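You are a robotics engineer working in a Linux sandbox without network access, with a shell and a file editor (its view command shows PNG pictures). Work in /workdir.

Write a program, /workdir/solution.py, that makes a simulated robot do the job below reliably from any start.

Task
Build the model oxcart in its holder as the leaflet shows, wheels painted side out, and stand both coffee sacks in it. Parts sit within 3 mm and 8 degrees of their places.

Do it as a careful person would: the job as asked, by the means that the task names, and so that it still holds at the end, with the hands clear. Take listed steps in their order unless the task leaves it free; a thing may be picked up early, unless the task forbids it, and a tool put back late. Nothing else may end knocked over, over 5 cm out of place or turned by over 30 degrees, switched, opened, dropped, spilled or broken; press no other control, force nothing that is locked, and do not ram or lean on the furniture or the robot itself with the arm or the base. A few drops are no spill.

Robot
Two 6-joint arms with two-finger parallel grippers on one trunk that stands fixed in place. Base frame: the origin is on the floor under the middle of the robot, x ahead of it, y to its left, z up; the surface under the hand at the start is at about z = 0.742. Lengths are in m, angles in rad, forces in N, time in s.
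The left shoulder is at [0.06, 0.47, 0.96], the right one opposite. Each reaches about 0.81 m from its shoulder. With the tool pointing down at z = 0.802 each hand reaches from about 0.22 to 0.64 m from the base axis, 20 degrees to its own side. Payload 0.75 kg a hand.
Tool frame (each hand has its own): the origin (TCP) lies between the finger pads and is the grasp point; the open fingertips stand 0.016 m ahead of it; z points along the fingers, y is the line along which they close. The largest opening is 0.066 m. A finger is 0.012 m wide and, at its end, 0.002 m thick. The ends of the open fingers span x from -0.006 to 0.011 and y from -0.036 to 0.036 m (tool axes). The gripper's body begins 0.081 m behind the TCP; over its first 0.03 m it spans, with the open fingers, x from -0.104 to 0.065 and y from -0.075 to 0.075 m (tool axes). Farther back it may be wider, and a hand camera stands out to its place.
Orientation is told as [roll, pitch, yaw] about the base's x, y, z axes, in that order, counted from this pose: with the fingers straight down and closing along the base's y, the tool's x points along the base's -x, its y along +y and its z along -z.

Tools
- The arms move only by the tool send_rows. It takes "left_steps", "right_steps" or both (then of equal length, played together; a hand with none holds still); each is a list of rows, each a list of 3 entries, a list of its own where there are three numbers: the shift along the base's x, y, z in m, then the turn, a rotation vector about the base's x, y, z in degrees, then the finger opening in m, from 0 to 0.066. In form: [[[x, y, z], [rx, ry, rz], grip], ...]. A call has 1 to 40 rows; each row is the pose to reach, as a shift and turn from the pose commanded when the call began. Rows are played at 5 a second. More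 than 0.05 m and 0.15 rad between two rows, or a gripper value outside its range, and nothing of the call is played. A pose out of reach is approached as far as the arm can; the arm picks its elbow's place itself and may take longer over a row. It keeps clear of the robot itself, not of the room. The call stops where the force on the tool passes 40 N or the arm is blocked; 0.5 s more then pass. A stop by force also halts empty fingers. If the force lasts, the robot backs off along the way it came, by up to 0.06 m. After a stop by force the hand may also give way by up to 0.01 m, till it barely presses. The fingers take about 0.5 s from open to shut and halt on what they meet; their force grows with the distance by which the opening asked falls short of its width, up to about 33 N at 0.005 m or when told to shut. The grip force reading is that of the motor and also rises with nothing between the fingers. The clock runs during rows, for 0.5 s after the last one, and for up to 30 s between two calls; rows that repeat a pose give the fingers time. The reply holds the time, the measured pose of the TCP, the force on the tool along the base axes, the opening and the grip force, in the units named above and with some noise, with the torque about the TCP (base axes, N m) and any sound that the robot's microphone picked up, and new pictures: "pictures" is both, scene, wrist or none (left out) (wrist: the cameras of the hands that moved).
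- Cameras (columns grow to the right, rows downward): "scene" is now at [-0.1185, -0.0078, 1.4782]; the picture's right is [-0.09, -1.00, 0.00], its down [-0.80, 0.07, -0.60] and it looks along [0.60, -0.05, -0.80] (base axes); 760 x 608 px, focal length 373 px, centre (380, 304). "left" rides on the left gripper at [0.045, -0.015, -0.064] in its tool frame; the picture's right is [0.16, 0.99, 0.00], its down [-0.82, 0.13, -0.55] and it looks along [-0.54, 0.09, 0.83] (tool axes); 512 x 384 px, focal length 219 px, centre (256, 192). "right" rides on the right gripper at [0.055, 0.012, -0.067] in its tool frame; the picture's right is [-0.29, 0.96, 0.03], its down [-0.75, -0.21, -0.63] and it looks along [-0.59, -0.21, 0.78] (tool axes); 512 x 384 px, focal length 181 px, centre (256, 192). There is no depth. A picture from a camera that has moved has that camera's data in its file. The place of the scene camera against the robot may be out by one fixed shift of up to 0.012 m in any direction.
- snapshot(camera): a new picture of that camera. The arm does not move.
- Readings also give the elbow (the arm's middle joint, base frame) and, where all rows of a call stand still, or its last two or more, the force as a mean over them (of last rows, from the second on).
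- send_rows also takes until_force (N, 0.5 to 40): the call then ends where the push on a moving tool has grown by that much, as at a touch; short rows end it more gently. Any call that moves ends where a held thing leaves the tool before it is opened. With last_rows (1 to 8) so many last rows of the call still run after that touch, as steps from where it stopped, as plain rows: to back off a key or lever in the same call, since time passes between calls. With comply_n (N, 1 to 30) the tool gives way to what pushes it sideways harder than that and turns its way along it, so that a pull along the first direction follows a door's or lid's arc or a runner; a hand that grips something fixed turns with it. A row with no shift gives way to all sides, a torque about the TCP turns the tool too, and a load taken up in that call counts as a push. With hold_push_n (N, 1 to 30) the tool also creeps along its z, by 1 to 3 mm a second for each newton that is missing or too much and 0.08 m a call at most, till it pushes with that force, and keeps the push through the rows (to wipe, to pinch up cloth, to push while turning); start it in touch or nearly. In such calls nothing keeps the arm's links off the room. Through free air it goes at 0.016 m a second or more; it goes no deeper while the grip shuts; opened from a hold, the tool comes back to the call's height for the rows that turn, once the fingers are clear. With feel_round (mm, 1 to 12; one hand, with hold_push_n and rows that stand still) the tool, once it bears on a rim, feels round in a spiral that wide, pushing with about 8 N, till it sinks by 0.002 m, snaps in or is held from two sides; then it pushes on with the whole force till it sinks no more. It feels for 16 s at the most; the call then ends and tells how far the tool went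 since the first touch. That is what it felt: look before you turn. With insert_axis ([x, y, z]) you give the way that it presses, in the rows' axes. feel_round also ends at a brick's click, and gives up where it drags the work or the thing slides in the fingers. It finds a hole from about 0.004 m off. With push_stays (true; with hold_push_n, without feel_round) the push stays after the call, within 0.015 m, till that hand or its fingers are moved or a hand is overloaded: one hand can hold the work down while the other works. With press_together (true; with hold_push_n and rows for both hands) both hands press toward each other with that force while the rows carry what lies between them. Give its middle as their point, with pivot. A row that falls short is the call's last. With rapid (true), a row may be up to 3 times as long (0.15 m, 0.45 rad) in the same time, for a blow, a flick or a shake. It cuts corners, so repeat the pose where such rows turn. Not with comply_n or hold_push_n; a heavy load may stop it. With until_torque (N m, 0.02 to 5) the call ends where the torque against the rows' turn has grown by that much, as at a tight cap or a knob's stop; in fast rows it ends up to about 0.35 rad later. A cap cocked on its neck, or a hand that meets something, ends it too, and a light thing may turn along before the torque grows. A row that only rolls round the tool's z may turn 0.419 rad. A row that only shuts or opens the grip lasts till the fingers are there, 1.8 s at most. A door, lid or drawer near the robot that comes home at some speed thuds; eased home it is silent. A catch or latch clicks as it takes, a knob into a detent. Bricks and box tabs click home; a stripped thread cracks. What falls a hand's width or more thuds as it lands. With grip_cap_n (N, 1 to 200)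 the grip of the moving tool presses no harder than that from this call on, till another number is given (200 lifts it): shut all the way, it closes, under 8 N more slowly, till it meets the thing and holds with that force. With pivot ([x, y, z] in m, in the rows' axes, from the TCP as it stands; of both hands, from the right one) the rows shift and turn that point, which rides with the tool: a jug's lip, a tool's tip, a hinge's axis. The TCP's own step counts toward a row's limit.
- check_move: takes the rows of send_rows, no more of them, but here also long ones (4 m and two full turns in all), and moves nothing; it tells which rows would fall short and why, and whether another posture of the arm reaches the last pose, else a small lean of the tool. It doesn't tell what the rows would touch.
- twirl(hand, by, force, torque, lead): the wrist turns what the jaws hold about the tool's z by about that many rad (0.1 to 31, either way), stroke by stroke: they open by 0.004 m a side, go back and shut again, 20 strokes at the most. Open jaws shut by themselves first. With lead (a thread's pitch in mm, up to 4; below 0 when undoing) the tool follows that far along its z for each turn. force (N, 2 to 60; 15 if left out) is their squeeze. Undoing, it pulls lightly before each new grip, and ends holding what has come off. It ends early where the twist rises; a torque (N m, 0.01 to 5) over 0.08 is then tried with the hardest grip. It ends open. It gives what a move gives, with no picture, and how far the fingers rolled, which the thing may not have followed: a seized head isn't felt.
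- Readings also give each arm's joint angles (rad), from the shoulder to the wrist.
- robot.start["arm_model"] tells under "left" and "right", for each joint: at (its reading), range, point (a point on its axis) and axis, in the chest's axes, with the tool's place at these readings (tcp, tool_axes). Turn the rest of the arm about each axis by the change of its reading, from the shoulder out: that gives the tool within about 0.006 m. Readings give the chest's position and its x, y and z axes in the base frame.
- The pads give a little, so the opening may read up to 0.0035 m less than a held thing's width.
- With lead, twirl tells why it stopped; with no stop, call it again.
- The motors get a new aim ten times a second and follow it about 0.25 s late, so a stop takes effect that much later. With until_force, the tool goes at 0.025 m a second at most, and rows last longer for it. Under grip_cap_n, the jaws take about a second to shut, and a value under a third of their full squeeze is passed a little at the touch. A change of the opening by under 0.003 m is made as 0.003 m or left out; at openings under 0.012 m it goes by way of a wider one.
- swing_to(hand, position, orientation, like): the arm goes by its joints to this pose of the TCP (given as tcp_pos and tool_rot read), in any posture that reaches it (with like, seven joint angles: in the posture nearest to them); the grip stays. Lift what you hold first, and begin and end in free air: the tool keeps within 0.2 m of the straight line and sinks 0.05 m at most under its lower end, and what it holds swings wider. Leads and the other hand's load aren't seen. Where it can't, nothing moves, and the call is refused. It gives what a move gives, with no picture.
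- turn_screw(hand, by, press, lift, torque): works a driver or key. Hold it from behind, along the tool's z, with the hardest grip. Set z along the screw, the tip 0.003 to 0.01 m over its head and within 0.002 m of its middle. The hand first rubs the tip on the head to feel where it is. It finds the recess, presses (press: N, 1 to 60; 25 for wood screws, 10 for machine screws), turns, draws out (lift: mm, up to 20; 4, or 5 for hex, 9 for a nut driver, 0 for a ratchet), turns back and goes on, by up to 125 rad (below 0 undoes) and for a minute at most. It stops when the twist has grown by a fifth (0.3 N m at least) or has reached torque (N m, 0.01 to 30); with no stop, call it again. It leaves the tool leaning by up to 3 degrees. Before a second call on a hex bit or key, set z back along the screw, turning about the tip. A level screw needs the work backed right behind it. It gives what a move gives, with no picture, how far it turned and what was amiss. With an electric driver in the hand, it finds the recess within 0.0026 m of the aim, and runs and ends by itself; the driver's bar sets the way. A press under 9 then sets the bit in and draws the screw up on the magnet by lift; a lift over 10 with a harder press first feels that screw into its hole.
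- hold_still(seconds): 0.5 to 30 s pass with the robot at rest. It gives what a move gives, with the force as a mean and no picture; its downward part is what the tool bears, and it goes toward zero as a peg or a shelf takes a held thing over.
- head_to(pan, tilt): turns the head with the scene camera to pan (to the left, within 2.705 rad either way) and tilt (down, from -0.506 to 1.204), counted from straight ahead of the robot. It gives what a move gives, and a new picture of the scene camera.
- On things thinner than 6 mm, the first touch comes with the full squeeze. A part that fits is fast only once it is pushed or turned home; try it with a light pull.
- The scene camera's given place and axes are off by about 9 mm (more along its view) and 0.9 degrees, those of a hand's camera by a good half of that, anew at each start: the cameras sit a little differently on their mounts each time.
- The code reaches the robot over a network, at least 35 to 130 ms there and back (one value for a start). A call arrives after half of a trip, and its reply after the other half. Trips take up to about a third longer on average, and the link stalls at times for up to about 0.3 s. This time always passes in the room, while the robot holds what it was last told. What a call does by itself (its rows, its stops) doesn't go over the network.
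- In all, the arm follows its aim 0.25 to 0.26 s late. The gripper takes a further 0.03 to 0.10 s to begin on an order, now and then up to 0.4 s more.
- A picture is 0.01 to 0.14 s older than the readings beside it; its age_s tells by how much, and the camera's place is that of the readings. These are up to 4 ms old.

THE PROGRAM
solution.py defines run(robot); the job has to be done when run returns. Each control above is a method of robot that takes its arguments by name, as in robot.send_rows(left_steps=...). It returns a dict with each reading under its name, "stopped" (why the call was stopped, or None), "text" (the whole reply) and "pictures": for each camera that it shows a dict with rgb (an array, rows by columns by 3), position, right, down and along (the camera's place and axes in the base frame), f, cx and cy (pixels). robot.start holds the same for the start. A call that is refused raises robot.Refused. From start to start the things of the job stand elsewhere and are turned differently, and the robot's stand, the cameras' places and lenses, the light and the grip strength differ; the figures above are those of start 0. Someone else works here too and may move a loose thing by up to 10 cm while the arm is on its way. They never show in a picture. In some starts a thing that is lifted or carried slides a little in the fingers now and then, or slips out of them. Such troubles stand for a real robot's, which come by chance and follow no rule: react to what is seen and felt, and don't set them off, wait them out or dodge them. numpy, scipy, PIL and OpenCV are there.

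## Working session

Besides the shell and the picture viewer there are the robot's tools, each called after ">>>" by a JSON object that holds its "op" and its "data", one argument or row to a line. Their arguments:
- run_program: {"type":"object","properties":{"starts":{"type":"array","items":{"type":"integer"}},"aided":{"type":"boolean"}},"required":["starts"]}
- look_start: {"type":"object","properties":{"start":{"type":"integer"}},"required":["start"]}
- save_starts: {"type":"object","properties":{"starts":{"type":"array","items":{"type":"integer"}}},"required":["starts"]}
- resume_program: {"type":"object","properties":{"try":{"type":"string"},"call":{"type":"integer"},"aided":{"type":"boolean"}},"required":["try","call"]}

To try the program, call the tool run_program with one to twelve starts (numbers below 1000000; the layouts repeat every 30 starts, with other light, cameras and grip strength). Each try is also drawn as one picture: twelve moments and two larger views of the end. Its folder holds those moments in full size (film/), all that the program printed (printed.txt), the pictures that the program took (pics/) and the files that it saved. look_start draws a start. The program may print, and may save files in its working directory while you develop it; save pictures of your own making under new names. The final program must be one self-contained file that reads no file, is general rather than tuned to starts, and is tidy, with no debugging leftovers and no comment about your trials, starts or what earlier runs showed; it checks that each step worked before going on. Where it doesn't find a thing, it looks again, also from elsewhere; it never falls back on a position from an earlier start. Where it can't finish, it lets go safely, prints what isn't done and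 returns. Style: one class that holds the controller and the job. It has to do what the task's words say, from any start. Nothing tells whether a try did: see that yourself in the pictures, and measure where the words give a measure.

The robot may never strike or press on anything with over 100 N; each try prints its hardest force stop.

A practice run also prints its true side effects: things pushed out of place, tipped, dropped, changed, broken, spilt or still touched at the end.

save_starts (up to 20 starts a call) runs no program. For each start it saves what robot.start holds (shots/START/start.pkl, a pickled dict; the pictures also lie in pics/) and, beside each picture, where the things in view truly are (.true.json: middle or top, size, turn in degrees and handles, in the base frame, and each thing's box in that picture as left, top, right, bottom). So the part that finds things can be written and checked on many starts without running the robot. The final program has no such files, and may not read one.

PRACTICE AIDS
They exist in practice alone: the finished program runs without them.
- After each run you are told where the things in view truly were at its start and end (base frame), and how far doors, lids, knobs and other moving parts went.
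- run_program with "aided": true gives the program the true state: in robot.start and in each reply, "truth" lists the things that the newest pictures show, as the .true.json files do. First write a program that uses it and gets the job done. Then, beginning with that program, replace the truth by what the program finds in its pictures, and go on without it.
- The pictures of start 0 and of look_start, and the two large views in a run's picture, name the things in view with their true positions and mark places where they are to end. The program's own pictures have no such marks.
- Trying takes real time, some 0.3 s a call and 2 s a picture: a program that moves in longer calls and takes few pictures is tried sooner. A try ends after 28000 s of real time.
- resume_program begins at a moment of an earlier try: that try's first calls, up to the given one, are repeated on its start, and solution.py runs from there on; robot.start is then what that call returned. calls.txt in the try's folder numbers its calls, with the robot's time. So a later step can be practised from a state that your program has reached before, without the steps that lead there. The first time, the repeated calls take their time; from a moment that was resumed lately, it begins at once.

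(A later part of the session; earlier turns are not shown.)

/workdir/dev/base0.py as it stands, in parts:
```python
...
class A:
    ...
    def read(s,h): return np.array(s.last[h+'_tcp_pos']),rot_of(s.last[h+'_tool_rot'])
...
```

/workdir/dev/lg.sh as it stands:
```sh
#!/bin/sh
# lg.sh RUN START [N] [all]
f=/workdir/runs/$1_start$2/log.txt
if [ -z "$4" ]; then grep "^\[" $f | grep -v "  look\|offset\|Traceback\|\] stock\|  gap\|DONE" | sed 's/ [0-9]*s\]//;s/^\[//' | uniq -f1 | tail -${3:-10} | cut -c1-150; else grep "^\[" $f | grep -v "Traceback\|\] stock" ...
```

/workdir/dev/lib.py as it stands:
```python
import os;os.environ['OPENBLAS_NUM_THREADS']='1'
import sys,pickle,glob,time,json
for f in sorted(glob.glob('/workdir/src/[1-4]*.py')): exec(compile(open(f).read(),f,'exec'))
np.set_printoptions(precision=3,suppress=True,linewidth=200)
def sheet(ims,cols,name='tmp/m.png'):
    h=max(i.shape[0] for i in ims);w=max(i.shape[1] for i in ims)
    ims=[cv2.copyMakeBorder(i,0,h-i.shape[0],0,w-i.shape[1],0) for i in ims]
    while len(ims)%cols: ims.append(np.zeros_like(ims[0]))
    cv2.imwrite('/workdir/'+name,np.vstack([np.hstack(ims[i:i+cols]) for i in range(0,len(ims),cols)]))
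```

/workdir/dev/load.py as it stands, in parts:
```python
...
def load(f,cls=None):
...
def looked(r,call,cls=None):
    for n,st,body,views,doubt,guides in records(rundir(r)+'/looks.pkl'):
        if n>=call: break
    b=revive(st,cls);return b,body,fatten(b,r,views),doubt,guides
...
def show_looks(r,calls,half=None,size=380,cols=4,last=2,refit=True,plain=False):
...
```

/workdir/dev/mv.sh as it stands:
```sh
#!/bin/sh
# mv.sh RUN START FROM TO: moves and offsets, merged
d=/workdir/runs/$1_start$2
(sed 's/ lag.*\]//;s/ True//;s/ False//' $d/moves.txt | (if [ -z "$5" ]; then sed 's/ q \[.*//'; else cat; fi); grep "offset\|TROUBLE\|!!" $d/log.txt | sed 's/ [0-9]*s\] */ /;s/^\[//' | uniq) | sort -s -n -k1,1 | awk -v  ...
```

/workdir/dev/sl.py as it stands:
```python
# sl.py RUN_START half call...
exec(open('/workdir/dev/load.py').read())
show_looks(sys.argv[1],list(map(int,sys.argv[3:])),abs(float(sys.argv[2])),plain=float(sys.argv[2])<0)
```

```bash
cd /workdir && dev/mv.sh 024 71 247 270 q | cut -c1-130; dev/lg.sh 024 71 247 270 | grep -v "!!\|TROUBLE" | cut -c1-140; sed -n 266,269p runs/024_start71/calls.txt | cut -c1-250; grep -m1 "!!" runs/024_start71/log.txt | cut -c1-330; python dev/cmp.py 024_71 247 268 1
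```

```text
247 offset [-0.4 2.0 2.8]
249 r - go [19.1 -217.4 -132.8] err [-0.0 -0.1 0.9] q [-0.8 -1.6 -1.6 4.0 2.7 -0.4] 010001
251 r - 0.008 go [11.5 -11.3 -17.3] err [-0.3 1.2 0.9] q [1.9 -3.2 2.9 -1.5 -3.1 1.7] 011001
253 r - 0.008 go [9.1 -9.8 -13.9] err [-0.6 1.7 2.2] q [1.8 -6.1 1.2 5.5 -1.0 -4.2] 010001
254 r - 0.008 go [0.6 -1.7 -2.2] err [-0.3 1.9 2.2] q [2.8 -2.4 -4.4 3.8 4.5 -3.6] 010011
255 r - 0.008 go [0.3 -1.9 -2.2] err [-0.2 2.0 2.2] q [3.4 -2.4 -2.8 0.1 3.4 -1.9] 011001
256 r - 0.008 go [0.2 -2.0 -2.2] err [-0.2 2.0 2.1] q [3.8 -1.4 -3.7 -1.1 4.7 -3.3] 011001
257 r - 0.008 go [0.2 -2.0 -2.1] err [-0.2 2.1 2.1] q [3.9 -1.2 -4.2 -0.9 4.9 -3.4] 011101
258 r - 0.008 go [0.2 -2.1 -2.1] err [-0.3 2.0 2.0] q [4.6 -0.8 -3.5 -3.3 5.9 -1.0] 011101
259 r - 0.008 go [0.3 -2.0 -2.0] err [-0.3 2.0 2.0] q [4.6 -0.8 -3.5 -3.3 5.9 -3.0] 011101
261 r - 0.008 go [0.5 -2.0 -2.4] err [-0.2 2.4 2.2] q [3.5 -2.9 -3.3 1.9 2.2 -8.5] 011001
262 r - 0.008 go [0.2 -2.4 -2.2] err [-0.1 2.5 2.2] q [3.9 -3.3 -1.3 -1.3 0.3 -7.9] 011001
263 r - 0.008 go [0.1 -2.5 -2.2] err [-0.2 2.4 2.2] q [4.5 -3.0 -0.6 -3.7 1.3 -5.5] 011101
264 r - 0.008 go [0.2 -2.4 -2.2] err [-0.3 2.3 2.2] q [4.5 -3.4 0.3 -3.9 1.0 -5.0] 011101
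265 r - 0.008 go [0.3 -2.3 -2.2] err [-0.3 2.3 2.2] q [4.5 -3.4 0.3 -3.9 1.0 -5.0] 011101
266 r - 0.008 go [0.3 -2.3 -2.2] err [-0.3 2.3 2.2] q [4.5 -3.4 0.3 -3.9 1.0 -5.0] 011101
267 r - 0.008 go [0.3 -2.3 -2.2] err [-0.3 2.3 2.2] q [4.5 -3.4 0.3 -3.9 1.0 -5.0] 011101
268 !! send_rows stopped in row 1 (right hand): the force on the tool passed its limit at 44 N (the readings are from after the st
270 TROUBLE stopped in row 1 (right hand): the force on the tool passed its limit at 44 N (the readings are from after the stop); 
247 look coll 0.87/0.56 lC27:0.9 lC286:0.9 lC61:0.9 lC189:0.8 lC66:0.9 lC211:0.7 d [1.0 -0.4 -2.1 0.4 -0.3 1.4] w [1.0 -0.4 -2.1]
247 offset [-0.4 2.0 2.8]
247 DONE collar
247 PLAN 3 collar  pR44>fR-48 [537.6 -208.5 736.8]
250 look coll 0.94/0.76 rC98:0.9 rC0:0.0 d [0.6 -0.7 -0.4 -0.1 -0.6 0.1] w [0.6 -0.7 -0.4]
252 look coll 0.95/0.77 rC99:0.9 rC0:0.0 rC112:0.9 rC0:0.0 d [-0.1 0.2 -0.0 -0.1 -0.9 -1.1] w [-0.1 0.2 -0.0]
260 look coll 0.94/0.75 rC98:1.0 rC0:0.0 rC112:1.0 rC0:0.0 rC123:0.9 rC0:0.0 d [0.9 0.3 -0.1 -0.2 -0.9 -0.6] w [0.9 0.3 -0.1]
266 526.2 s send_rows
267 527.4 s send_rows
268 528.2 s send_rows
269 529.5 s swing_to
[268 528s] !! send_rows stopped in row 1 (right hand): the force on the tool passed its limit at 44 N (the readings are from after the stop); the commanded pose is now the measured one ['stopped in row 1 (right hand): the force on the tool passed its limit at 44 N (the readings are from after the stop); the commanded pose is now
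247 coll 0.87 at [  1.4  82.8 -27. ] err [-0.6 -0.3 -0.2] yaw 2.0 tilt 93 90 Y [-7.2 -1. ] 106.4
250 coll 0.94 at [ -72.2 -237.3  -81.8] err [ 1.8 -1.  -1.1] yaw -20.0 tilt 1 0 Y [0.4 0.1] -209.2
252 coll 0.95 at [ -72.3 -237.1  -81.8] err [ 1.7 -0.8 -1.1] yaw -21.1 tilt 2 0 Y [-0.7  0.3] -209.0
260 coll 0.94 at [ -71.4 -236.8  -81.8] err [ 2.6 -0.5 -1.2] yaw -21.7 tilt 3 0 Y [-1.3  0.5] -208.7
```

```bash
cd /workdir && dev/lg.sh 024 69 999 | grep "PLAN 12\|PLAN 6"; dev/mv.sh 024 69 909 923 | cut -c1-100; dev/lg.sh 024 69 904 922 | grep "look\|gap" | cut -c1-140;  python dev/cmp.py 024_69 909 921 1;  python dev/sl.py 024_69 70 909 918
```

```text
458 PLAN 6 post  pL54>hR48>hL-53>hR76>fR66 [631.5, 254.4, 758.8]
470 PLAN 6 post  hR53>hL-79>hR86>fR-66 [631.6, 254.8, 790.8]
496 PLAN 6 post  hL-45>hR-93>fR-66 [373.3, 131.0, 828.7]
508 PLAN 6 post  hL-88>hR-71>fR-66 [326.6, 213.9, 864.6]
534 PLAN 6 post  hR-61>fR-66 [263.9, 109.3, 831.0]
558 PLAN 6 post  fR-66 [383.9, 17.9, 892.0]
845 PLAN 12 end board  pR-1>hL95>hR32>fR73d34 [538.1, -316.3, 739.0]
858 PLAN 12 end board  hL75>hR69>fR73d42 [537.1, -317.1, 772.3]
882 PLAN 12 end board  hR20>fR73d42 [357.9, -172.2, 831.0]
909 PLAN 12 end board  fR72d42 [313.9, 124.6, 852.4]
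910 l - go [-17.7 339.6 238.8] err [-1.1 -1.7 0.5]
911 r end go [287.4 -155.9 61.0] err [-0.7 1.8 1.9]
913 l - go [242.6 -468.9 -207.1] err [-1.0 -0.4 -0.2]
915 l - go [14.0 -2.5 23.5] err [-0.3 0.5 -5.0]
918 r end 0.012 go [2.2 -1.6 -9.5] err [-0.8 1.8 0.4]
921 !! send_rows stopped in row 9 (right hand): the held thing left the tool; the commanded pose is 
923 offset [46.3 0.6 0.7]
923 TROUBLE stopped in row 9 (right hand): the held thing left the tool; the commanded pose is now t
904 look end  0.91/0.54 rE257:0.9 rC97:0.8 lE115:0.9 lC21:0.9 rE269:0.9 rC46:0.6 d [0.2 -0.1 -0.2 -0.0 -0.1 0.0] w [0.3 0.0 0.1]
905 gap 54.3 of 57.88
909 look end  0.90/0.53 lE115:1.0 lC24:1.0 rE306:0.9 rC39:0.7 d [0.0 0.0 0.0 -0.1 0.1 -0.0] w [-0.4 -0.2 0.2]
917 look end  0.88/0.58 lP95:0.4 lC65:0.8 rE305:0.8 rP159:0.6 rP43:0.7 rC68:1.0 d [0.1 -0.0 -0.1 -0.1 -0.0 0.2] w [-1.5 0.2 -0.5]
920 look end  0.87/0.56 lP94:0.5 lC65:0.8 rE305:0.8 rP158:0.7 rP61:0.7 rC67:1.0 d [-0.0 0.0 0.0 -0.0 0.1 -0.0] w [0.1 -0.2 0.1]
909 end  0.90 at [-202.7  175.    34.1] err [ 0.1 -0.5  0.3] yaw 0.1 tilt 87 87 Y [ -2.4 -17.4] 15.0
917 end  0.88 at [ 58.6   1.7 100.1] err [-0.3  0.9  0.1] yaw 0.3 tilt 1 1 Y [ -2.1 -18. ] 15.0
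920 end  0.87 at [59.8  1.8 91.4] err [-0.   1.   0.2] yaw 0.3 tilt 0 0 Y [ -2.1 -18. ] 15.0
```

View /workdir/tmp/m.png

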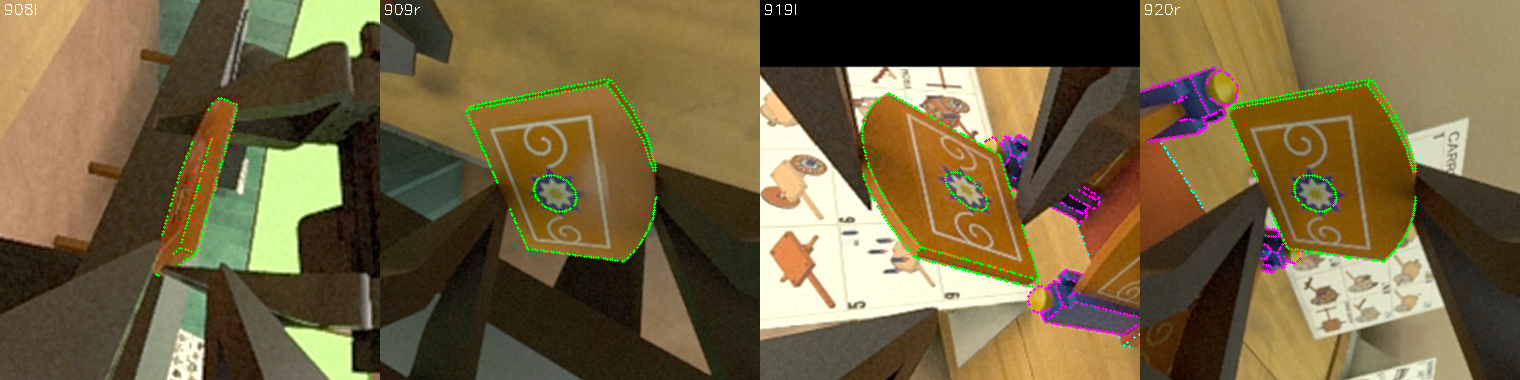

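```bash
cd /workdir && dev/mv.sh 024 69 214 256 | grep -v " - go" | cut -c1-90; dev/lg.sh 024 69 490 508 | grep "look\|gap" | cut -c1-130; dev/mv.sh 024 77 403 416 q| grep -v " - go"| cut -c1-120; python - <<'E'
exec(open('/workdir/dev/load.py').read())
b,body,views,*_=looked('024_77',410);print(b.arms['left'].read,{t['name'] for v in views for t in v.truth})
show_looks('024_69',[255,505],45)
E
```

```text
215 l col 0.012 go [-0.2 -8.8 -0.7] err [-0.4 0.2 0.4]
218 l col 0.003 go [1.1 -12.6 0.1] err [2.8 6.0 -1.1]
218 offset [24.6 3.6 0.6]
219 l col 0.012 go [-5.1 16.0 1.1] err [0.6 0.1 -4.0]
220 l col 0.012 go [0.4 -9.8 4.0] err [-0.1 0.6 0.3]
223 l col 0.003 go [1.6 -13.3 -0.2] err [0.6 3.0 -0.1]
223 offset [21.8 0.9 0.2]
225 offset [21.9 0.5 0.7]
226 l col 0.004 go [0.3 -7.8 0.1] err [1.3 6.7 -0.9]
226 offset [20.7 2.1 0.1]
227 l col 0.004 go [-0.9 -11.1 0.9] err [1.0 8.4 -3.1]
227 offset [18.2 3.6 0.6]
228 l col 0.004 go [-0.7 -11.4 3.1] err [0.6 5.9 -3.1]
228 offset [12.9 3.4 0.6]
229 l col 0.004 go [0.1 -12.1 3.1] err [0.9 2.5 -1.2]
229 offset [3.5 1.7 0.4]
230 l col 0.004 go [-0.3 -8.2 1.2] err [1.0 6.0 -2.1]
230 offset [1.2 2.6 0.6]
231 l col 0.004 go [-1.0 -6.0 2.1] err [1.0 3.8 -2.3]
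231 offset [-0.9 2.7 0.4]
233 offset [0.7 2.0 6.3]
235 l - 0.008 go [-8.3 34.6 18.3] err [-0.5 -0.4 -3.0]
237 offset [0.7 2.0 6.3]
237 offset [1.7 0.6 6.0]
255 offset [2.6 0.9 2.6]
255 TROUBLE the collar isn't in its place
491 look post 0.75/0.29 rP129:0.6 rC0:0.0 lP250:0.5 lC118:0.8 rP142:0.5 rC0:0.0 d [-0.0 0.0 0.0 0.0 0.0 0.0] w [0.2 0.5 0.1]
492 gap 15.6 of 16.24
496 look post 0.89/0.33 lP223:0.7 lC104:0.8 rP113:0.6 rC0:0.0 d [0.0 0.0 -0.1 -0.0 -0.0 -0.0] w [-0.2 -0.1 0.3]
505 look post 0.81/0.34 lP199:0.8 lC154:0.7 lP157:0.2 lC121:0.8 rP110:0.7 rC0:0.0 d [0.0 0.0 0.0 0.0 0.0 0.0] w [0.0 0.0 0.0]
506 gap 15.6 of 16.24
508 look post 1.16/0.52 lP162:0.9 lC120:0.8 rP112:0.7 rC0:0.0 d [0.8 0.1 -0.9 0.1 0.2 0.1] w [-3.4 -1.4 -3.9]
404 l pos go [-59.6 -135.2 54.8] err [-1.4 -0.5 -4.8] q [-1.2 1.6 9.8 -2.2 -5.1 -1.8] 001100
412 l pos 0.012 go [5.3 3.4 -3.6] err [1.0 -1.7 20.5] q [-0.3 -13.4 -34.4 -5.9 15.9 10.5] 110011
415 l pos 0.003 go [2.0 0.2 -26.6] err [-0.0 0.2 4.0] q [2.0 -13.1 11.3 -7.6 -2.7 4.7] 111100
415 offset [13.4 0.7 0.5]
415 TROUBLE out of reach
[-0.88  1.08  0.55  0.77  1.03 -1.18] {'painted wheel', 'side board', 'axle collar', 'end board', 'grooved post', 'linchpin', 'ox yoke'}
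```

View /workdir/tmp/m.png

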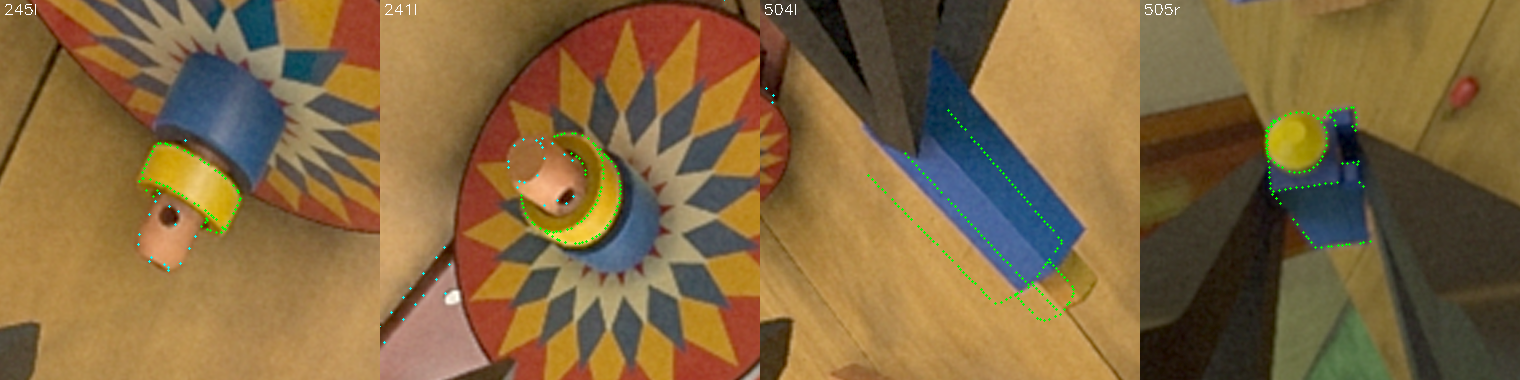

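```bash
cd /workdir && wc -l src/* && cat src/75_act.py
```

```text
   103 src/10_geom.py
   125 src/20_solids.py
    82 src/25_models.py
   248 src/30_vision.py
    66 src/40_kin.py
    83 src/45_job.py
   232 src/50_class.py
   287 src/60_see.py
   166 src/65_find.py
   352 src/70_plan.py
   264 src/75_act.py
   131 src/80_work.py
     3 src/90_run.py
  2142 total

    # ------------------------------------------------------------ handling parts

    @staticmethod
    def matched(kind, frame, reference):
        """The pose that looks like frame and is turned most like the reference."""
        between = frame[:3, :3].T @ reference[:3, :3]
        angle = np.arctan2(between[1, 0] - between[0, 1], between[0, 0] + between[1, 1])
        return frame @ pose(rz(angle if SYMMETRY[kind] > 4 else angle - wrap(angle, 2 * np.pi / SYMMETRY[kind])))

    def offset(self, body, target):
        """How far in mm the body's leading end is before its place and beside its way, and its turn in degrees."""
        frame = self.where(body)
        wanted = self.matched(body.kind, self.goal_frame(target), frame)
        miss = (apply(frame, target.tip * self.mm) - apply(wanted, target.tip * self.mm)) @ self.cart.pose[:3, :3] / self.mm
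        return miss @ target.way, norm(np.cross(miss, target.way)), norm(twist_between(wanted, frame)[3:]) / DEG

    def has_grip(self, arm):
        return max(arm.width - 0.007, 0.0006) < arm.gap < arm.width + 0.004

    def detach(self, arm):
        body = arm.held
        body.pose, body.holder, arm.held = self.where(body), None, None

    def withdraw(self, arm, shifts):
        tool = self.tool(arm)
        self.glide(arm, *(shift(way) @ tool for way in shifts), pace=0.008, free=False)

    def pick(self, body, step):
        """Takes the body from where it lies or from the other hand, looking at it on the way in."""
        arm, giver, views = step.arm, body.holder, []
        grip = inverse(step.frame) @ step.tool

        def wanted(share):
            return shift(share * step.empty[0]) @ self.matched(body.kind, self.where(body), step.frame) @ grip

        if not giver:
            self.make_way(arm)
        self.set_grip(arm, step.opening)
        self.travel(arm, joints_for(arm.side, shift(step.empty[0]) @ step.tool))
        for share in (0.45, 0, 0):
            views += [self.snap(side) for side in (SIDES if giver else [arm.side])]
            if not self.look(body, views, HELD if giver else LYING):
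                body.known = bool(giver)
                raise Trouble(f"the {body.kind} isn't where it was")
            if norm((self.tool(arm) - wanted(share)) @ [*FINGER_TIPS, 1]) > 1.3 * MM:
                self.reach(arm, wanted(share), 1.2 + 4 * share)
        arm.width = step.width
        self.set_grip(arm, 0)
        if not self.has_grip(arm):
            self.set_grip(arm, step.opening)
            self.withdraw(arm, step.empty)
            raise Trouble(f"the fingers missed the {body.kind}")
        planned = inverse(wanted(0)) @ self.where(body)
        slip = twist_between(planned, inverse(self.tool(arm)) @ self.where(body)) * [1, 0, 1, 0, 1, 0]
        body.pose, body.holder, body.stocked, arm.held = nudged(planned, slip), arm, None, body
        if giver:
            giver.held = None
            self.set_grip(giver, giver.width + 0.01)
            self.withdraw(giver, [-0.04 * self.tool(giver)[:3, 2]])
        else:
            self.withdraw(arm, step.loaded)
            body.entered = None
        self.find_in_hand(body, [self.snap(side) for side in (SIDES if giver else [arm.side])])

    def find_in_hand(self, body, views, guides=()):
        """Finds how the body sits in the fingers, which may have squared it up or let it pivot."""
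        first, results = body.pose, []
        swings = [np.zeros(3)] + [share * np.arccos(abs(axis[1])) * unit(np.cross(axis * axis[1], Y))
                                  for axis in first[:3, :3].T if 0.4 < abs(axis[1]) < 0.99 for share in (0.5, 1)]

        def merit(result):
            misfit = sum(abs(clearance([finger], [self.solid(body, result.frame)], 6))
                         for finger in fingers_at(np.eye(4), body.holder.gap + 0.001))
            result.misfit = misfit  # DEV
            return (result.backing - 1.5 / np.sqrt(result.count + 1) - 0.03 * max(misfit - 1.5, 0)
                    - 0.15 * abs(twist_between(first, result.frame)[4]))

        for pivots in ((0,), (-15, 15, -30, 30, -50, 50, -70, 70)):
            for pivot, swing in itertools.product(pivots, swings):
                body.pose = pose(ry(pivot * DEG) @ turn(swing), FINGER_TIPS) @ shift(-FINGER_TIPS) @ first
                results += self.fit(views, [(body, JUST_TAKEN)])
            best = max(results, key=merit)
            if best.score > 0.8:
                break
        self.tried = results  # DEV
        body.pose = best.frame if best.score > 0.5 else first
        return self.look(body, views, HELD, guides)

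    def study(self, body, point, scatter, avoid=(), beside=(), guides=()):
        """Finds how the body sits in the fingers with two more views by the other hand, which stays at the last."""
        watcher, views = self.arms[OTHER[body.holder.side]], []
        for turned in (-20, 45):
            self.peer(watcher, point, self.rng.normal(turned, scatter), 55, 0.14, avoid=avoid, margin=15,
                      subjects=[body, *beside, *guides])
            views.append(self.snap(watcher.side))
        if not self.find_in_hand(body, views + [self.snap(body.holder.side)], guides):
            raise Trouble(f"the {body.kind} doesn't show in the hand")

    def drag(self, body, step):
        """Draws a body over the table with the shut fingertips."""
        arm, views = step.arm, []
        self.make_way(arm)
        for turned in (-30, 30):
            self.peer(arm, self.middle(body), turned, 35, 0.18, subjects=[body, self.cart])
            views.append(self.snap(arm.side))
        if not self.look(body, views, LYING):
            body.known = False
            raise Trouble(f"the {body.kind} isn't where it was")
        arm.width = 0.0
        self.set_grip(arm, 0)
        self.travel(arm, joints_for(arm.side, shift(step.empty[-1]) @ step.tool))
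        self.look(body, views + [self.snap(arm.side)], LYING)
        tool = shift((body.pose - step.frame)[:3, 3]) @ step.tool
        self.reach(arm, shift(step.empty[0]) @ tool)
        self.glide(arm, tool, shift(step.stroke) @ tool, pace=0.003, free=False)
        for other in self.bodies:
            if other is body or other.stocked is body:
                other.pose = shift(step.stroke) @ other.pose
        self.withdraw(arm, step.empty)
        self.seek(body)

    def hand_over(self, body, step):
        """Passes the body to the other hand, unless it turns out to sit otherwise than the plan assumed."""
        giver, assumed = body.holder, body.pose
        self.make_way(giver)
        self.travel(giver, joints_for(giver.side, step.frame @ inverse(body.pose), strict=False))
        self.study(body, self.middle(body), 8)
        if norm((inverse(assumed) - inverse(body.pose)) @ [*FINGER_TIPS, 1]) < 0.004 and \
                norm(twist_between(assumed, body.pose)[3:]) < 6 * DEG:
            self.pick(body, step)

    def let_go(self, step):
        self.detach(step.arm)
        self.set_grip(step.arm, step.opening)
        self.withdraw(step.arm, step.empty)

    def lay_down(self, body, step):
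        arm = step.arm
        self.make_way(arm)
        self.travel(arm, joints_for(arm.side, shift(step.loaded[-1]) @ step.tool))
        self.look(body, [self.snap(arm.side)], HELD)
        tool = self.matched(body.kind, step.frame, self.where(body)) @ inverse(body.pose)
        self.glide(arm, *(shift(way) @ tool for way in [*step.loaded[-2::-1], 0.007 * UP]))
        self.glide(arm, shift(-0.003 * UP) @ tool, pace=0.003, free=False)
        self.let_go(step)

    def guided(self, target, guides):
        """The shift and turn of the way into a place that follow from how its guides stand."""
        mouth = self.goal_frame(target, target.depth)
        nominal, actual = [mouth[:3, 3]], [mouth[:3, 3]]
        if guides:
            frames = [self.matched(guide.kind, self.goal_frame(guide.home), guide.pose) for guide in guides]
            tops = [guide.shape.solids[0][0][:, 2].max() * self.mm * Z for guide in guides]
            nominal = [apply(frame, top) for frame, top in zip(frames, tops)]
            actual = [apply(guide.pose, top) for guide, top in zip(guides, tops)]
        return np.r_[np.mean(actual, axis=0) - np.mean(nominal, axis=0),
                     0, 0, wrap(bearing(actual[-1] - actual[0]) - bearing(nominal[-1] - nominal[0]))]

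    def thread(self, body, step):
        """Brings the held body into its place leg by leg while the other hand's camera watches."""
        arm, target = step.arm, step.target
        guides = [self.part_at(LEAFLET[number]) for number in target.guides]

        def wanted(height, dither=np.zeros(3)):
            frame = self.matched(body.kind, self.goal_frame(target, height), step.tool @ body.pose)
            frame = frame @ pose(rz(dither[2] / (3 * body.shape.half[0])), dither * [MM, MM, 0])
            return nudged(frame, self.guided(target, guides) * np.clip(2.4 * height / target.depth - 1.2, 0, 1)) @ inverse(body.pose)

        def check():
            if not self.look(body, [self.snap(side) for side in SIDES], HELD, guides):
                raise Trouble(f"the {body.kind} doesn't show in the hand")

        def has_come(height, leeway):
            if self.offset(body, target)[0] < height + 4:
                check()
            before, beside, _ = self.offset(body, target)
            return before < height + 3.5 and beside < leeway

        def advance():
            before, stalls = self.offset(body, target)[0], 0
            while before > step.drop + (2.2 if target.way[2] else 0.8) and stalls < 2:
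                leg = 7 + 3 * stalls + 0.15 * (target.depth - before)
                self.glide(arm, wanted(max(before - leg, step.drop - 1.5 - 3 * stalls)), pace=0.004, free=False)
                earlier, (before, beside, _) = before, self.offset(body, target)
                stalls += (earlier - before < 2) + 2 * (beside > 4.5)
            return has_come(step.drop, target.leeway + 0.1 * attempt)

        mouth = apply(self.goal_frame(target, target.depth + 1), target.tip * self.mm)
        avoid = [solid for way in (0, step.loaded[-1], step.empty[-1])
                 for solid in arm_solids(arm.side, joints_for(arm.side, shift(way) @ step.tool), step.opening)]
        entry, hover = target.depth - max(6, target.depth / 4.5), target.depth + 6
        misses = jams = 0
        for attempt in range(16):
            if attempt % 4 == 0:
                self.study(body, mouth, 3 * attempt, avoid + [self.solid(body)], [self.cart], guides)
            if min(np.add(self.hand_room(arm.side, wanted(step.drop), arm.gap, self.scenery()), (3, 0))) < 0:
                raise Trouble(f"the {body.kind} has turned in the fingers")
            self.glide(arm, wanted(hover), free=hover > target.depth)
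            check()
            dither = self.rng.normal(size=3) * np.clip(0.2 * (misses - 1), 0, 1.1) * (hover > target.depth)
            self.glide(arm, wanted(hover - 3, dither), wanted(max(min(entry, hover - 9), step.drop), dither), pace=0.003, free=False)
            if has_come(entry, max(target.leeway, 2.5)) and advance():
                return
            hover = self.offset(body, target)[0] + 5
            jams += step.drop + 3.5 < hover - 5 < target.catch
            if jams == 2:
                break
            if hover > entry + 6:
                hover, misses = target.depth + 6, misses + 1
                self.glide(arm, wanted(target.depth + 3), shift(step.loaded[-1]) @ wanted(step.drop), free=False)
        raise Trouble(f"the {body.kind} doesn't go in")

    def fit_in(self, body, step):
        """Puts the held body into its place; one that is well in is let go even if it hasn't come home."""
        self.make_way(step.arm)
        self.travel(step.arm, joints_for(step.arm.side, shift(step.loaded[-1]) @ step.tool))
        try:
            self.thread(body, step)
        except Trouble:
            before, beside, _ = self.offset(body, step.target)
            if before > step.target.catch or beside > 7:
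                raise
            self.withdraw(step.arm, [0.001 * unit(step.loaded[0])])
        body.entered = step.target
        self.let_go(step)
        if not self.inspect(body, [self.snap(side) for side in SIDES]):
            raise Trouble(f"the {body.kind} isn't in its place")

    def inspect(self, body, views):
        """Checks that the body has come home in the place that it has entered; in doubt, again from all round."""
        target = body.entered
        heights = np.linspace(0, self.offset(body, target)[0], 1 + int(max(self.offset(body, target)[0], 0) / 4))
        for limit in (2.0, 2.6):
            body.pose = self.matched(body.kind, self.goal_frame(target), body.pose)
            views, results = self.best_views(views or self.views_of(self.middle(body), 0.15, [body, self.cart]), body), []
            for height in heights:
                body.pose = self.matched(body.kind, self.goal_frame(target, height), body.pose)
                results += self.fit(views, [(body, LET_GO)])
            body.pose = max(results, key=lambda result: result.backing + 0.05 * (result is results[0])).frame
            seen = self.look(body, views, LET_GO)
            before, beside, turned = self.offset(body, target)
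            body.home = target if seen and np.hypot(before, beside) < limit and turned < 2.8 * limit else None
            if body.home:
                return True
            views = None
        body.known = seen
        return False

    def put_away(self, body):
        """Sets a held body down on a free spot as it happens to sit in the fingers."""
        arm, obstacles = body.holder, self.scenery()
        for spot, lean, heading in itertools.product(self.free_spots(body), (0, 30), range(0, 360, 45)):
            tool = pose(aim(heading * DEG, lean * DEG), spot)
            lowest = min(apply(matrix, shape.corners)[:, 2].min()
                         for shape, matrix in fingers_at(tool, arm.gap + 0.01) + [self.solid(body, tool @ body.pose)])
            tool[2, 3] = self.table - lowest
            if self.way_out(arm.side, tool, arm.gap + 0.01, obstacles, [[0.05 * UP]], 0)[0]:
                self.make_way(arm)
                self.travel(arm, joints_for(arm.side, shift(0.05 * UP) @ tool))
                self.glide(arm, tool, pace=0.004, free=False)
                body.known = False
                return self.let_go(Record(arm=arm, opening=arm.gap + 0.01, empty=[0.05 * UP]))
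        raise Trouble(f"nowhere to put the {body.kind}")
```

```bash
cd /workdir && cat src/80_work.py src/90_run.py src/45_job.py
```

```text
    # ------------------------------------------------------------ the job

    def recover(self, trouble, step):
        """After a step has gone wrong: backs out of it and finds out what the hands still hold, and how."""
        for arm in self.arms.values():
            if arm.held:
                self.set_grip(arm, 0)
                if arm.gap < 0.001:
                    arm.held.known = False
                    self.detach(arm)
        if step:
            arm, ways = step.arm, step.loaded if step.arm.held and hasattr(step, "loaded") else step.empty
            gone = (self.tool(arm) - step.tool)[:3, 3]
            if gone @ unit(ways[0]) < norm(ways[0]) and norm(gone) < 0.1:
                self.withdraw(arm, np.array(ways) - (gone @ unit(ways[0])) * unit(ways[0]))
        for arm in self.arms.values():
            if arm.held:
                arm.width = arm.gap + 0.001
                self.find_in_hand(arm.held, [self.snap(side) for side in SIDES])

    def next_step(self, body, target, aside):
        """The next step toward the target, and the body that it handles."""
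        try:
            return body, self.plan(body, target, aside)[0]
        except Trouble:
            if body.holder:
                self.put_away(body)
                raise
            other = self.hindrance(body, target)
            if other and other.kind in SEATS:
                return other, self.plan_drag(other, self.strokes_aside(other))
            if other or not (body.entered or body.stocked):
                return other or body, self.plan_drag(other or body, self.strokes_into_the_open(other or body))
            raise

    def bring(self, body, target, aside=False):
        """Takes the body to its place, or only aside, one checked step at a time; stops at the third trouble."""
        troubles = 0
        for _ in range(16):
            step = None
            try:
                for arm in self.arms.values():
                    if arm.held and arm.held is not body:
                        self.put_away(arm.held)
                if not body.known:
                    self.seek(body)
                handled, step = self.next_step(body, target, aside)
                step.action(handled, step)
                if body.home or aside and step.action == self.lay_down:
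                    return True
            except (Trouble, self.robot.Refused) as trouble:
                with contextlib.suppress(Trouble, self.robot.Refused):
                    self.recover(trouble, step)
                troubles += 1
                if troubles == 3:
                    break
        return False

    def prepare(self):
        for arm in self.arms.values():
            self.park(arm)
        self.reset_aims()
        self.take_stock(self.calibrate())

    def clear_the_site(self):
        """Finds what is still missing, and moves the parts aside that the growing cart would shut in."""
        for body in self.bodies:
            if not body.known:
                with contextlib.suppress(Trouble):
                    self.seek(body)
        for body in self.bodies:
            if body.kind in ("pin", "collar", "yoke", "sack") and body.known and not body.home and self.will_be_shut_in(body):
                target = next(target for target in LEAFLET if target.kind == body.kind)
                if not self.bring(body, target, aside=True):
                    self.bring(body, target, aside=True)

    def review(self, bodies):
        """Looks the fitted bodies over; those that have come out, or stand off and are free, are to be done again."""
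        views = self.views_of(apply(self.cart.pose, [-0.04, 0, 0]), 0.22)
        for body in bodies:
            with contextlib.suppress(Trouble):
                if not self.inspect(body, views) and body.known and body.kind in ("wheel", "collar", "post", "yoke"):
                    print(f"A {body.kind} seems to stand a little off its place.")
                    body.home = body.entered

    def undone(self):
        return [target for target in LEAFLET if not self.part_at(target)]

    def build(self):
        """Does the leaflet's steps in their order."""
        setbacks = []
        while self.undone() and len(setbacks) < 14:
            target = self.undone()[0]
            body = self.choose_part(target)
            if self.bring(body, target):
                if self.undone():
                    continue
                self.review([self.part_at(other) for other in LEAFLET])
            else:
                body.setbacks += 1
                if not body.holder:
                    with contextlib.suppress(Trouble):
                        self.seek(body)
                elif target.guides:
                    self.review([self.part_at(LEAFLET[number]) for number in target.guides])
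            setbacks.append(target)
            if sum(other is target for other in setbacks) == 5:
                break

    def finish(self):
        """Lets go of what is held, draws the hands clear and tells what isn't done."""
        for arm in self.arms.values():
            with contextlib.suppress(Trouble, self.robot.Refused):
                if arm.held:
                    self.put_away(arm.held)
        for arm in self.arms.values():
            with contextlib.suppress(Trouble, self.robot.Refused):
                self.make_way(arm)
        print("Not done: " + ", ".join(target.kind for target in self.undone()) if self.undone() else "The oxcart is built.")

    def work(self):
        try:
            self.prepare()
            self.clear_the_site()
            self.build()
        except (Trouble, self.robot.Refused) as trouble:
            print(f"Stopped: {trouble}.")
        finally:
            self.finish()


def run(robot):
    OxcartBuilder(robot).work()

# ---------------------------------------------------------------- the job's data

# Where each hand looks at first: x and y in mm (no y: along the cart), heading from the arm's own and lean
# of the view in degrees, distance in mm, and wrist roll in degrees.
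SURVEY = [(-40, None, 0, 30, 300, 0), (-20, None, 35, 50, 200, -40), (10, None, 60, 60, 220, -120),
          (-30, None, 0, 65, 200, -160), (-120, None, -30, 45, 180, -90), (330, 170, 0, 15, 260, -30),
          (330, 400, 0, 20, 260, 0), (380, 330, 70, 50, 280, 0),
          (590, 400, 0, 20, 260, 0), (620, 170, 0, 15, 260, 30),
          (90, None, -50, 35, 200, 60), (20, None, -45, 65, 220, 130), (0, None, 0, 20, 170, 20)]


# How each thing can lie: its turn, and the angle about the vertical after which it looks the same.
UPRIGHT, ON_SIDE, UPSIDE_DOWN = np.eye(3), rx(QUARTER), rx(np.pi)
LIES = {"block": [(UPRIGHT, 360)], "rack": [(UPRIGHT, 360)], "wheel": [(UPRIGHT, 1), (UPSIDE_DOWN, 1)],
        "collar": [(UPRIGHT, 1), (ON_SIDE, 180)], "pin": [(ON_SIDE, 360)], "post": [(ON_SIDE, 360)],
        "side board": [(ON_SIDE, 360)], "end board": [(ON_SIDE, 360)], "sack": [(UPRIGHT, 1), (ON_SIDE, 360)],
        "yoke": [(UPRIGHT, 180), (ON_SIDE, 360), (UPSIDE_DOWN, 180)]}
# Into how many equal poses each part can be turned about its own z.
SYMMETRY = {"wheel": 24, "collar": 24, "pin": 24, "sack": 24, "post": 1, "side board": 2, "end board": 2, "yoke": 2}
X, Y, Z = np.eye(3)


def fan(point, closing, toward, widest, width, room=99, cost=0.0):
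    """Grips round a point, tilted from one direction; room is how far the fingertips may pass the point."""
    grips = []
    for angle, sign in itertools.product(np.arange(-widest, widest + 1, 11) * DEG, (1, -1)):
        z = turn(closing * angle) @ toward
        axes = np.c_[np.cross(sign * closing, z), sign * closing, z]
        bite = min(4.5, (room - 4.85 * abs(np.sin(angle))) / max(np.cos(angle), 0.1))
        grips.append((point, pose(axes, -axes @ [3.5 * MM, 0, (16.8 - bite) * MM]), width, cost + 0.3 * angle ** 2))
    return grips


def board_grips(half):
    return [*(fan((u * half, 0, 47 - 11 * u * u), Y, -Z, 88, 4.8, cost=abs(u)) for u in (-0.55, 0, 0.55)),
            *(fan((k * (half - 9), 0, 16), Y, -k * X, 44, 4.8, cost=1) for k in (1, -1)),
            *(fan((0, k * 2.4, 28.1), Z, -k * Y, 33, 56.3, 4.6, 2) for k in (1, -1)),
            *(fan((0, -k * 6.5, 28.1), rx(k * 17 * DEG) @ Z, rx(k * 17 * DEG) @ Y * -k, 0, 56.3, cost=3) for k in (1, -1))]


GRIPS = {kind: [np.array(column) for column in zip(*sum(fans, []))] for kind, fans in {
    "wheel": [fan((0, 0, 15), Y, -Z, 55, 25.8, 6.2), fan((44, 0, 3.85), Z, -X, 66, 7.7, cost=2)],
    "collar": [fan((0, 0, 5), Y, -Z, 55, 21.8, 4.3), fan((0, 0, 4.1), Y, -X, 44, 21.8, cost=2)],
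    "pin": [fan((0, 0, 6), X, -Y, 55, 11.4, 5), fan((0, 0, 8), X, -Z, 22, 11.4), fan((0, 0, -2.9), Z, -Y, 55, 33.8, 5, 4),
            *(fan((0, 0, 6), ry(k * skew * DEG) @ X, -Y, 55, width, 5, skew / 8)
              for skew, width in ((15, 14), (30, 15.5), (45, 16.5), (60, 18)) for k in (1, -1))],
    "post": [*(fan((0, 0, z), closing, -Z, widest, 15.8, cost=cost)
               for z, widest, cost in ((42, 88, 0), (14, 110, 0.5)) for closing in (X, Y)),
             *(fan((0, 0, 42), unit(X + k * Y), -Z, 77, 22.3, cost=5) for k in (1, -1))],
    "side board": board_grips(55.2), "end board": board_grips(33.2),
    "yoke": [*(fan((x, 0, 14), Y, -Z, 66, 15.4, cost=abs(x) / 60) for x in (-57, -27, 27, 57)),
             *(fan((x, 0, 15), rz(k * skew * DEG) @ Y, -Z, 55, width, cost=skew / 6)
               for x in (-30, 30) for skew, width in ((20, 20), (45, 32)) for k in (1, -1)),
             *(fan((x, 0, 14), Y, Z, 44, 15.4, cost=2) for x in (-35, 35)),
             *(fan((x, 0, 15.2), Z, k * Y, 44, 12.5, 6.5, 2) for x in (-35, 35) for k in (1, -1))],
    "sack": [fan((0, 0, 65), Y, -Z, 55, 20), fan((0, 0, 35), Y, -Z, 110, 43.2, cost=1)],
}.items()}


def goal(kind, place, rotation, depth, way=Z, tip=0.0, drops=(0,), guides=(), leeway=4.5):
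    """Where a part belongs on the cart, from which way and over what depth it goes in.

    tip is the z of its leading end, drops are heights from which it may slide home by itself, guides are
    the numbers of the earlier goals whose parts it enters, and leeway is how far off it may be let go.
    """
    return Record(kind=kind, place=np.array(place, float), rotation=rotation, depth=depth, way=way, tip=tip * Z,
                  drops=drops, guides=guides, leeway=leeway, catch=max(depth / 2, drops[-1] + 3))


REGRIPS = 3
SLIDES = (0, 12, 24, 34, 42)
LEAFLET = [
    *(goal("wheel", (0, k * 54.6, AXLE_Z), rx(-k * QUARTER), 49.5, k * Y) for k in (1, -1)),
    *(goal("collar", (0, k * 79.1, AXLE_Z), rx(-k * QUARTER), 25.0, k * Y) for k in (1, -1)),
    *(goal("pin", (0, k * AXLE_HOLE, -19.9), UPRIGHT, 19.8, tip=-19.8) for k in (1, -1)),
    *(goal("post", (*SOCKETS[k], 0), rz(k * QUARTER), 11.8, tip=-11.8) for k in (2, 1, 3, 0)),
    *(goal("side board", (0, k * 38.05, 0), UPRIGHT, 55.6, drops=SLIDES, guides=g) for k, g in ((1, (6, 8)), (-1, (7, 9)))),
    *(goal("end board", (k * 60.1, 0, 0), rz(QUARTER), 55.6, drops=SLIDES, guides=g) for k, g in ((1, (6, 7)), (-1, (8, 9)))),
    goal("yoke", (POLE_HOLE, 0, -20.9), rz(QUARTER), 6.9, leeway=1.0),
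    goal("pin", (POLE_HOLE, 0, -5.3), UPRIGHT, 19.8, tip=-19.8, guides=(14,)),
    *(goal("sack", (k * 26, 0, 0), UPRIGHT, 58, drops=(0, 8), leeway=1.4) for k in (1, -1)),
]
```

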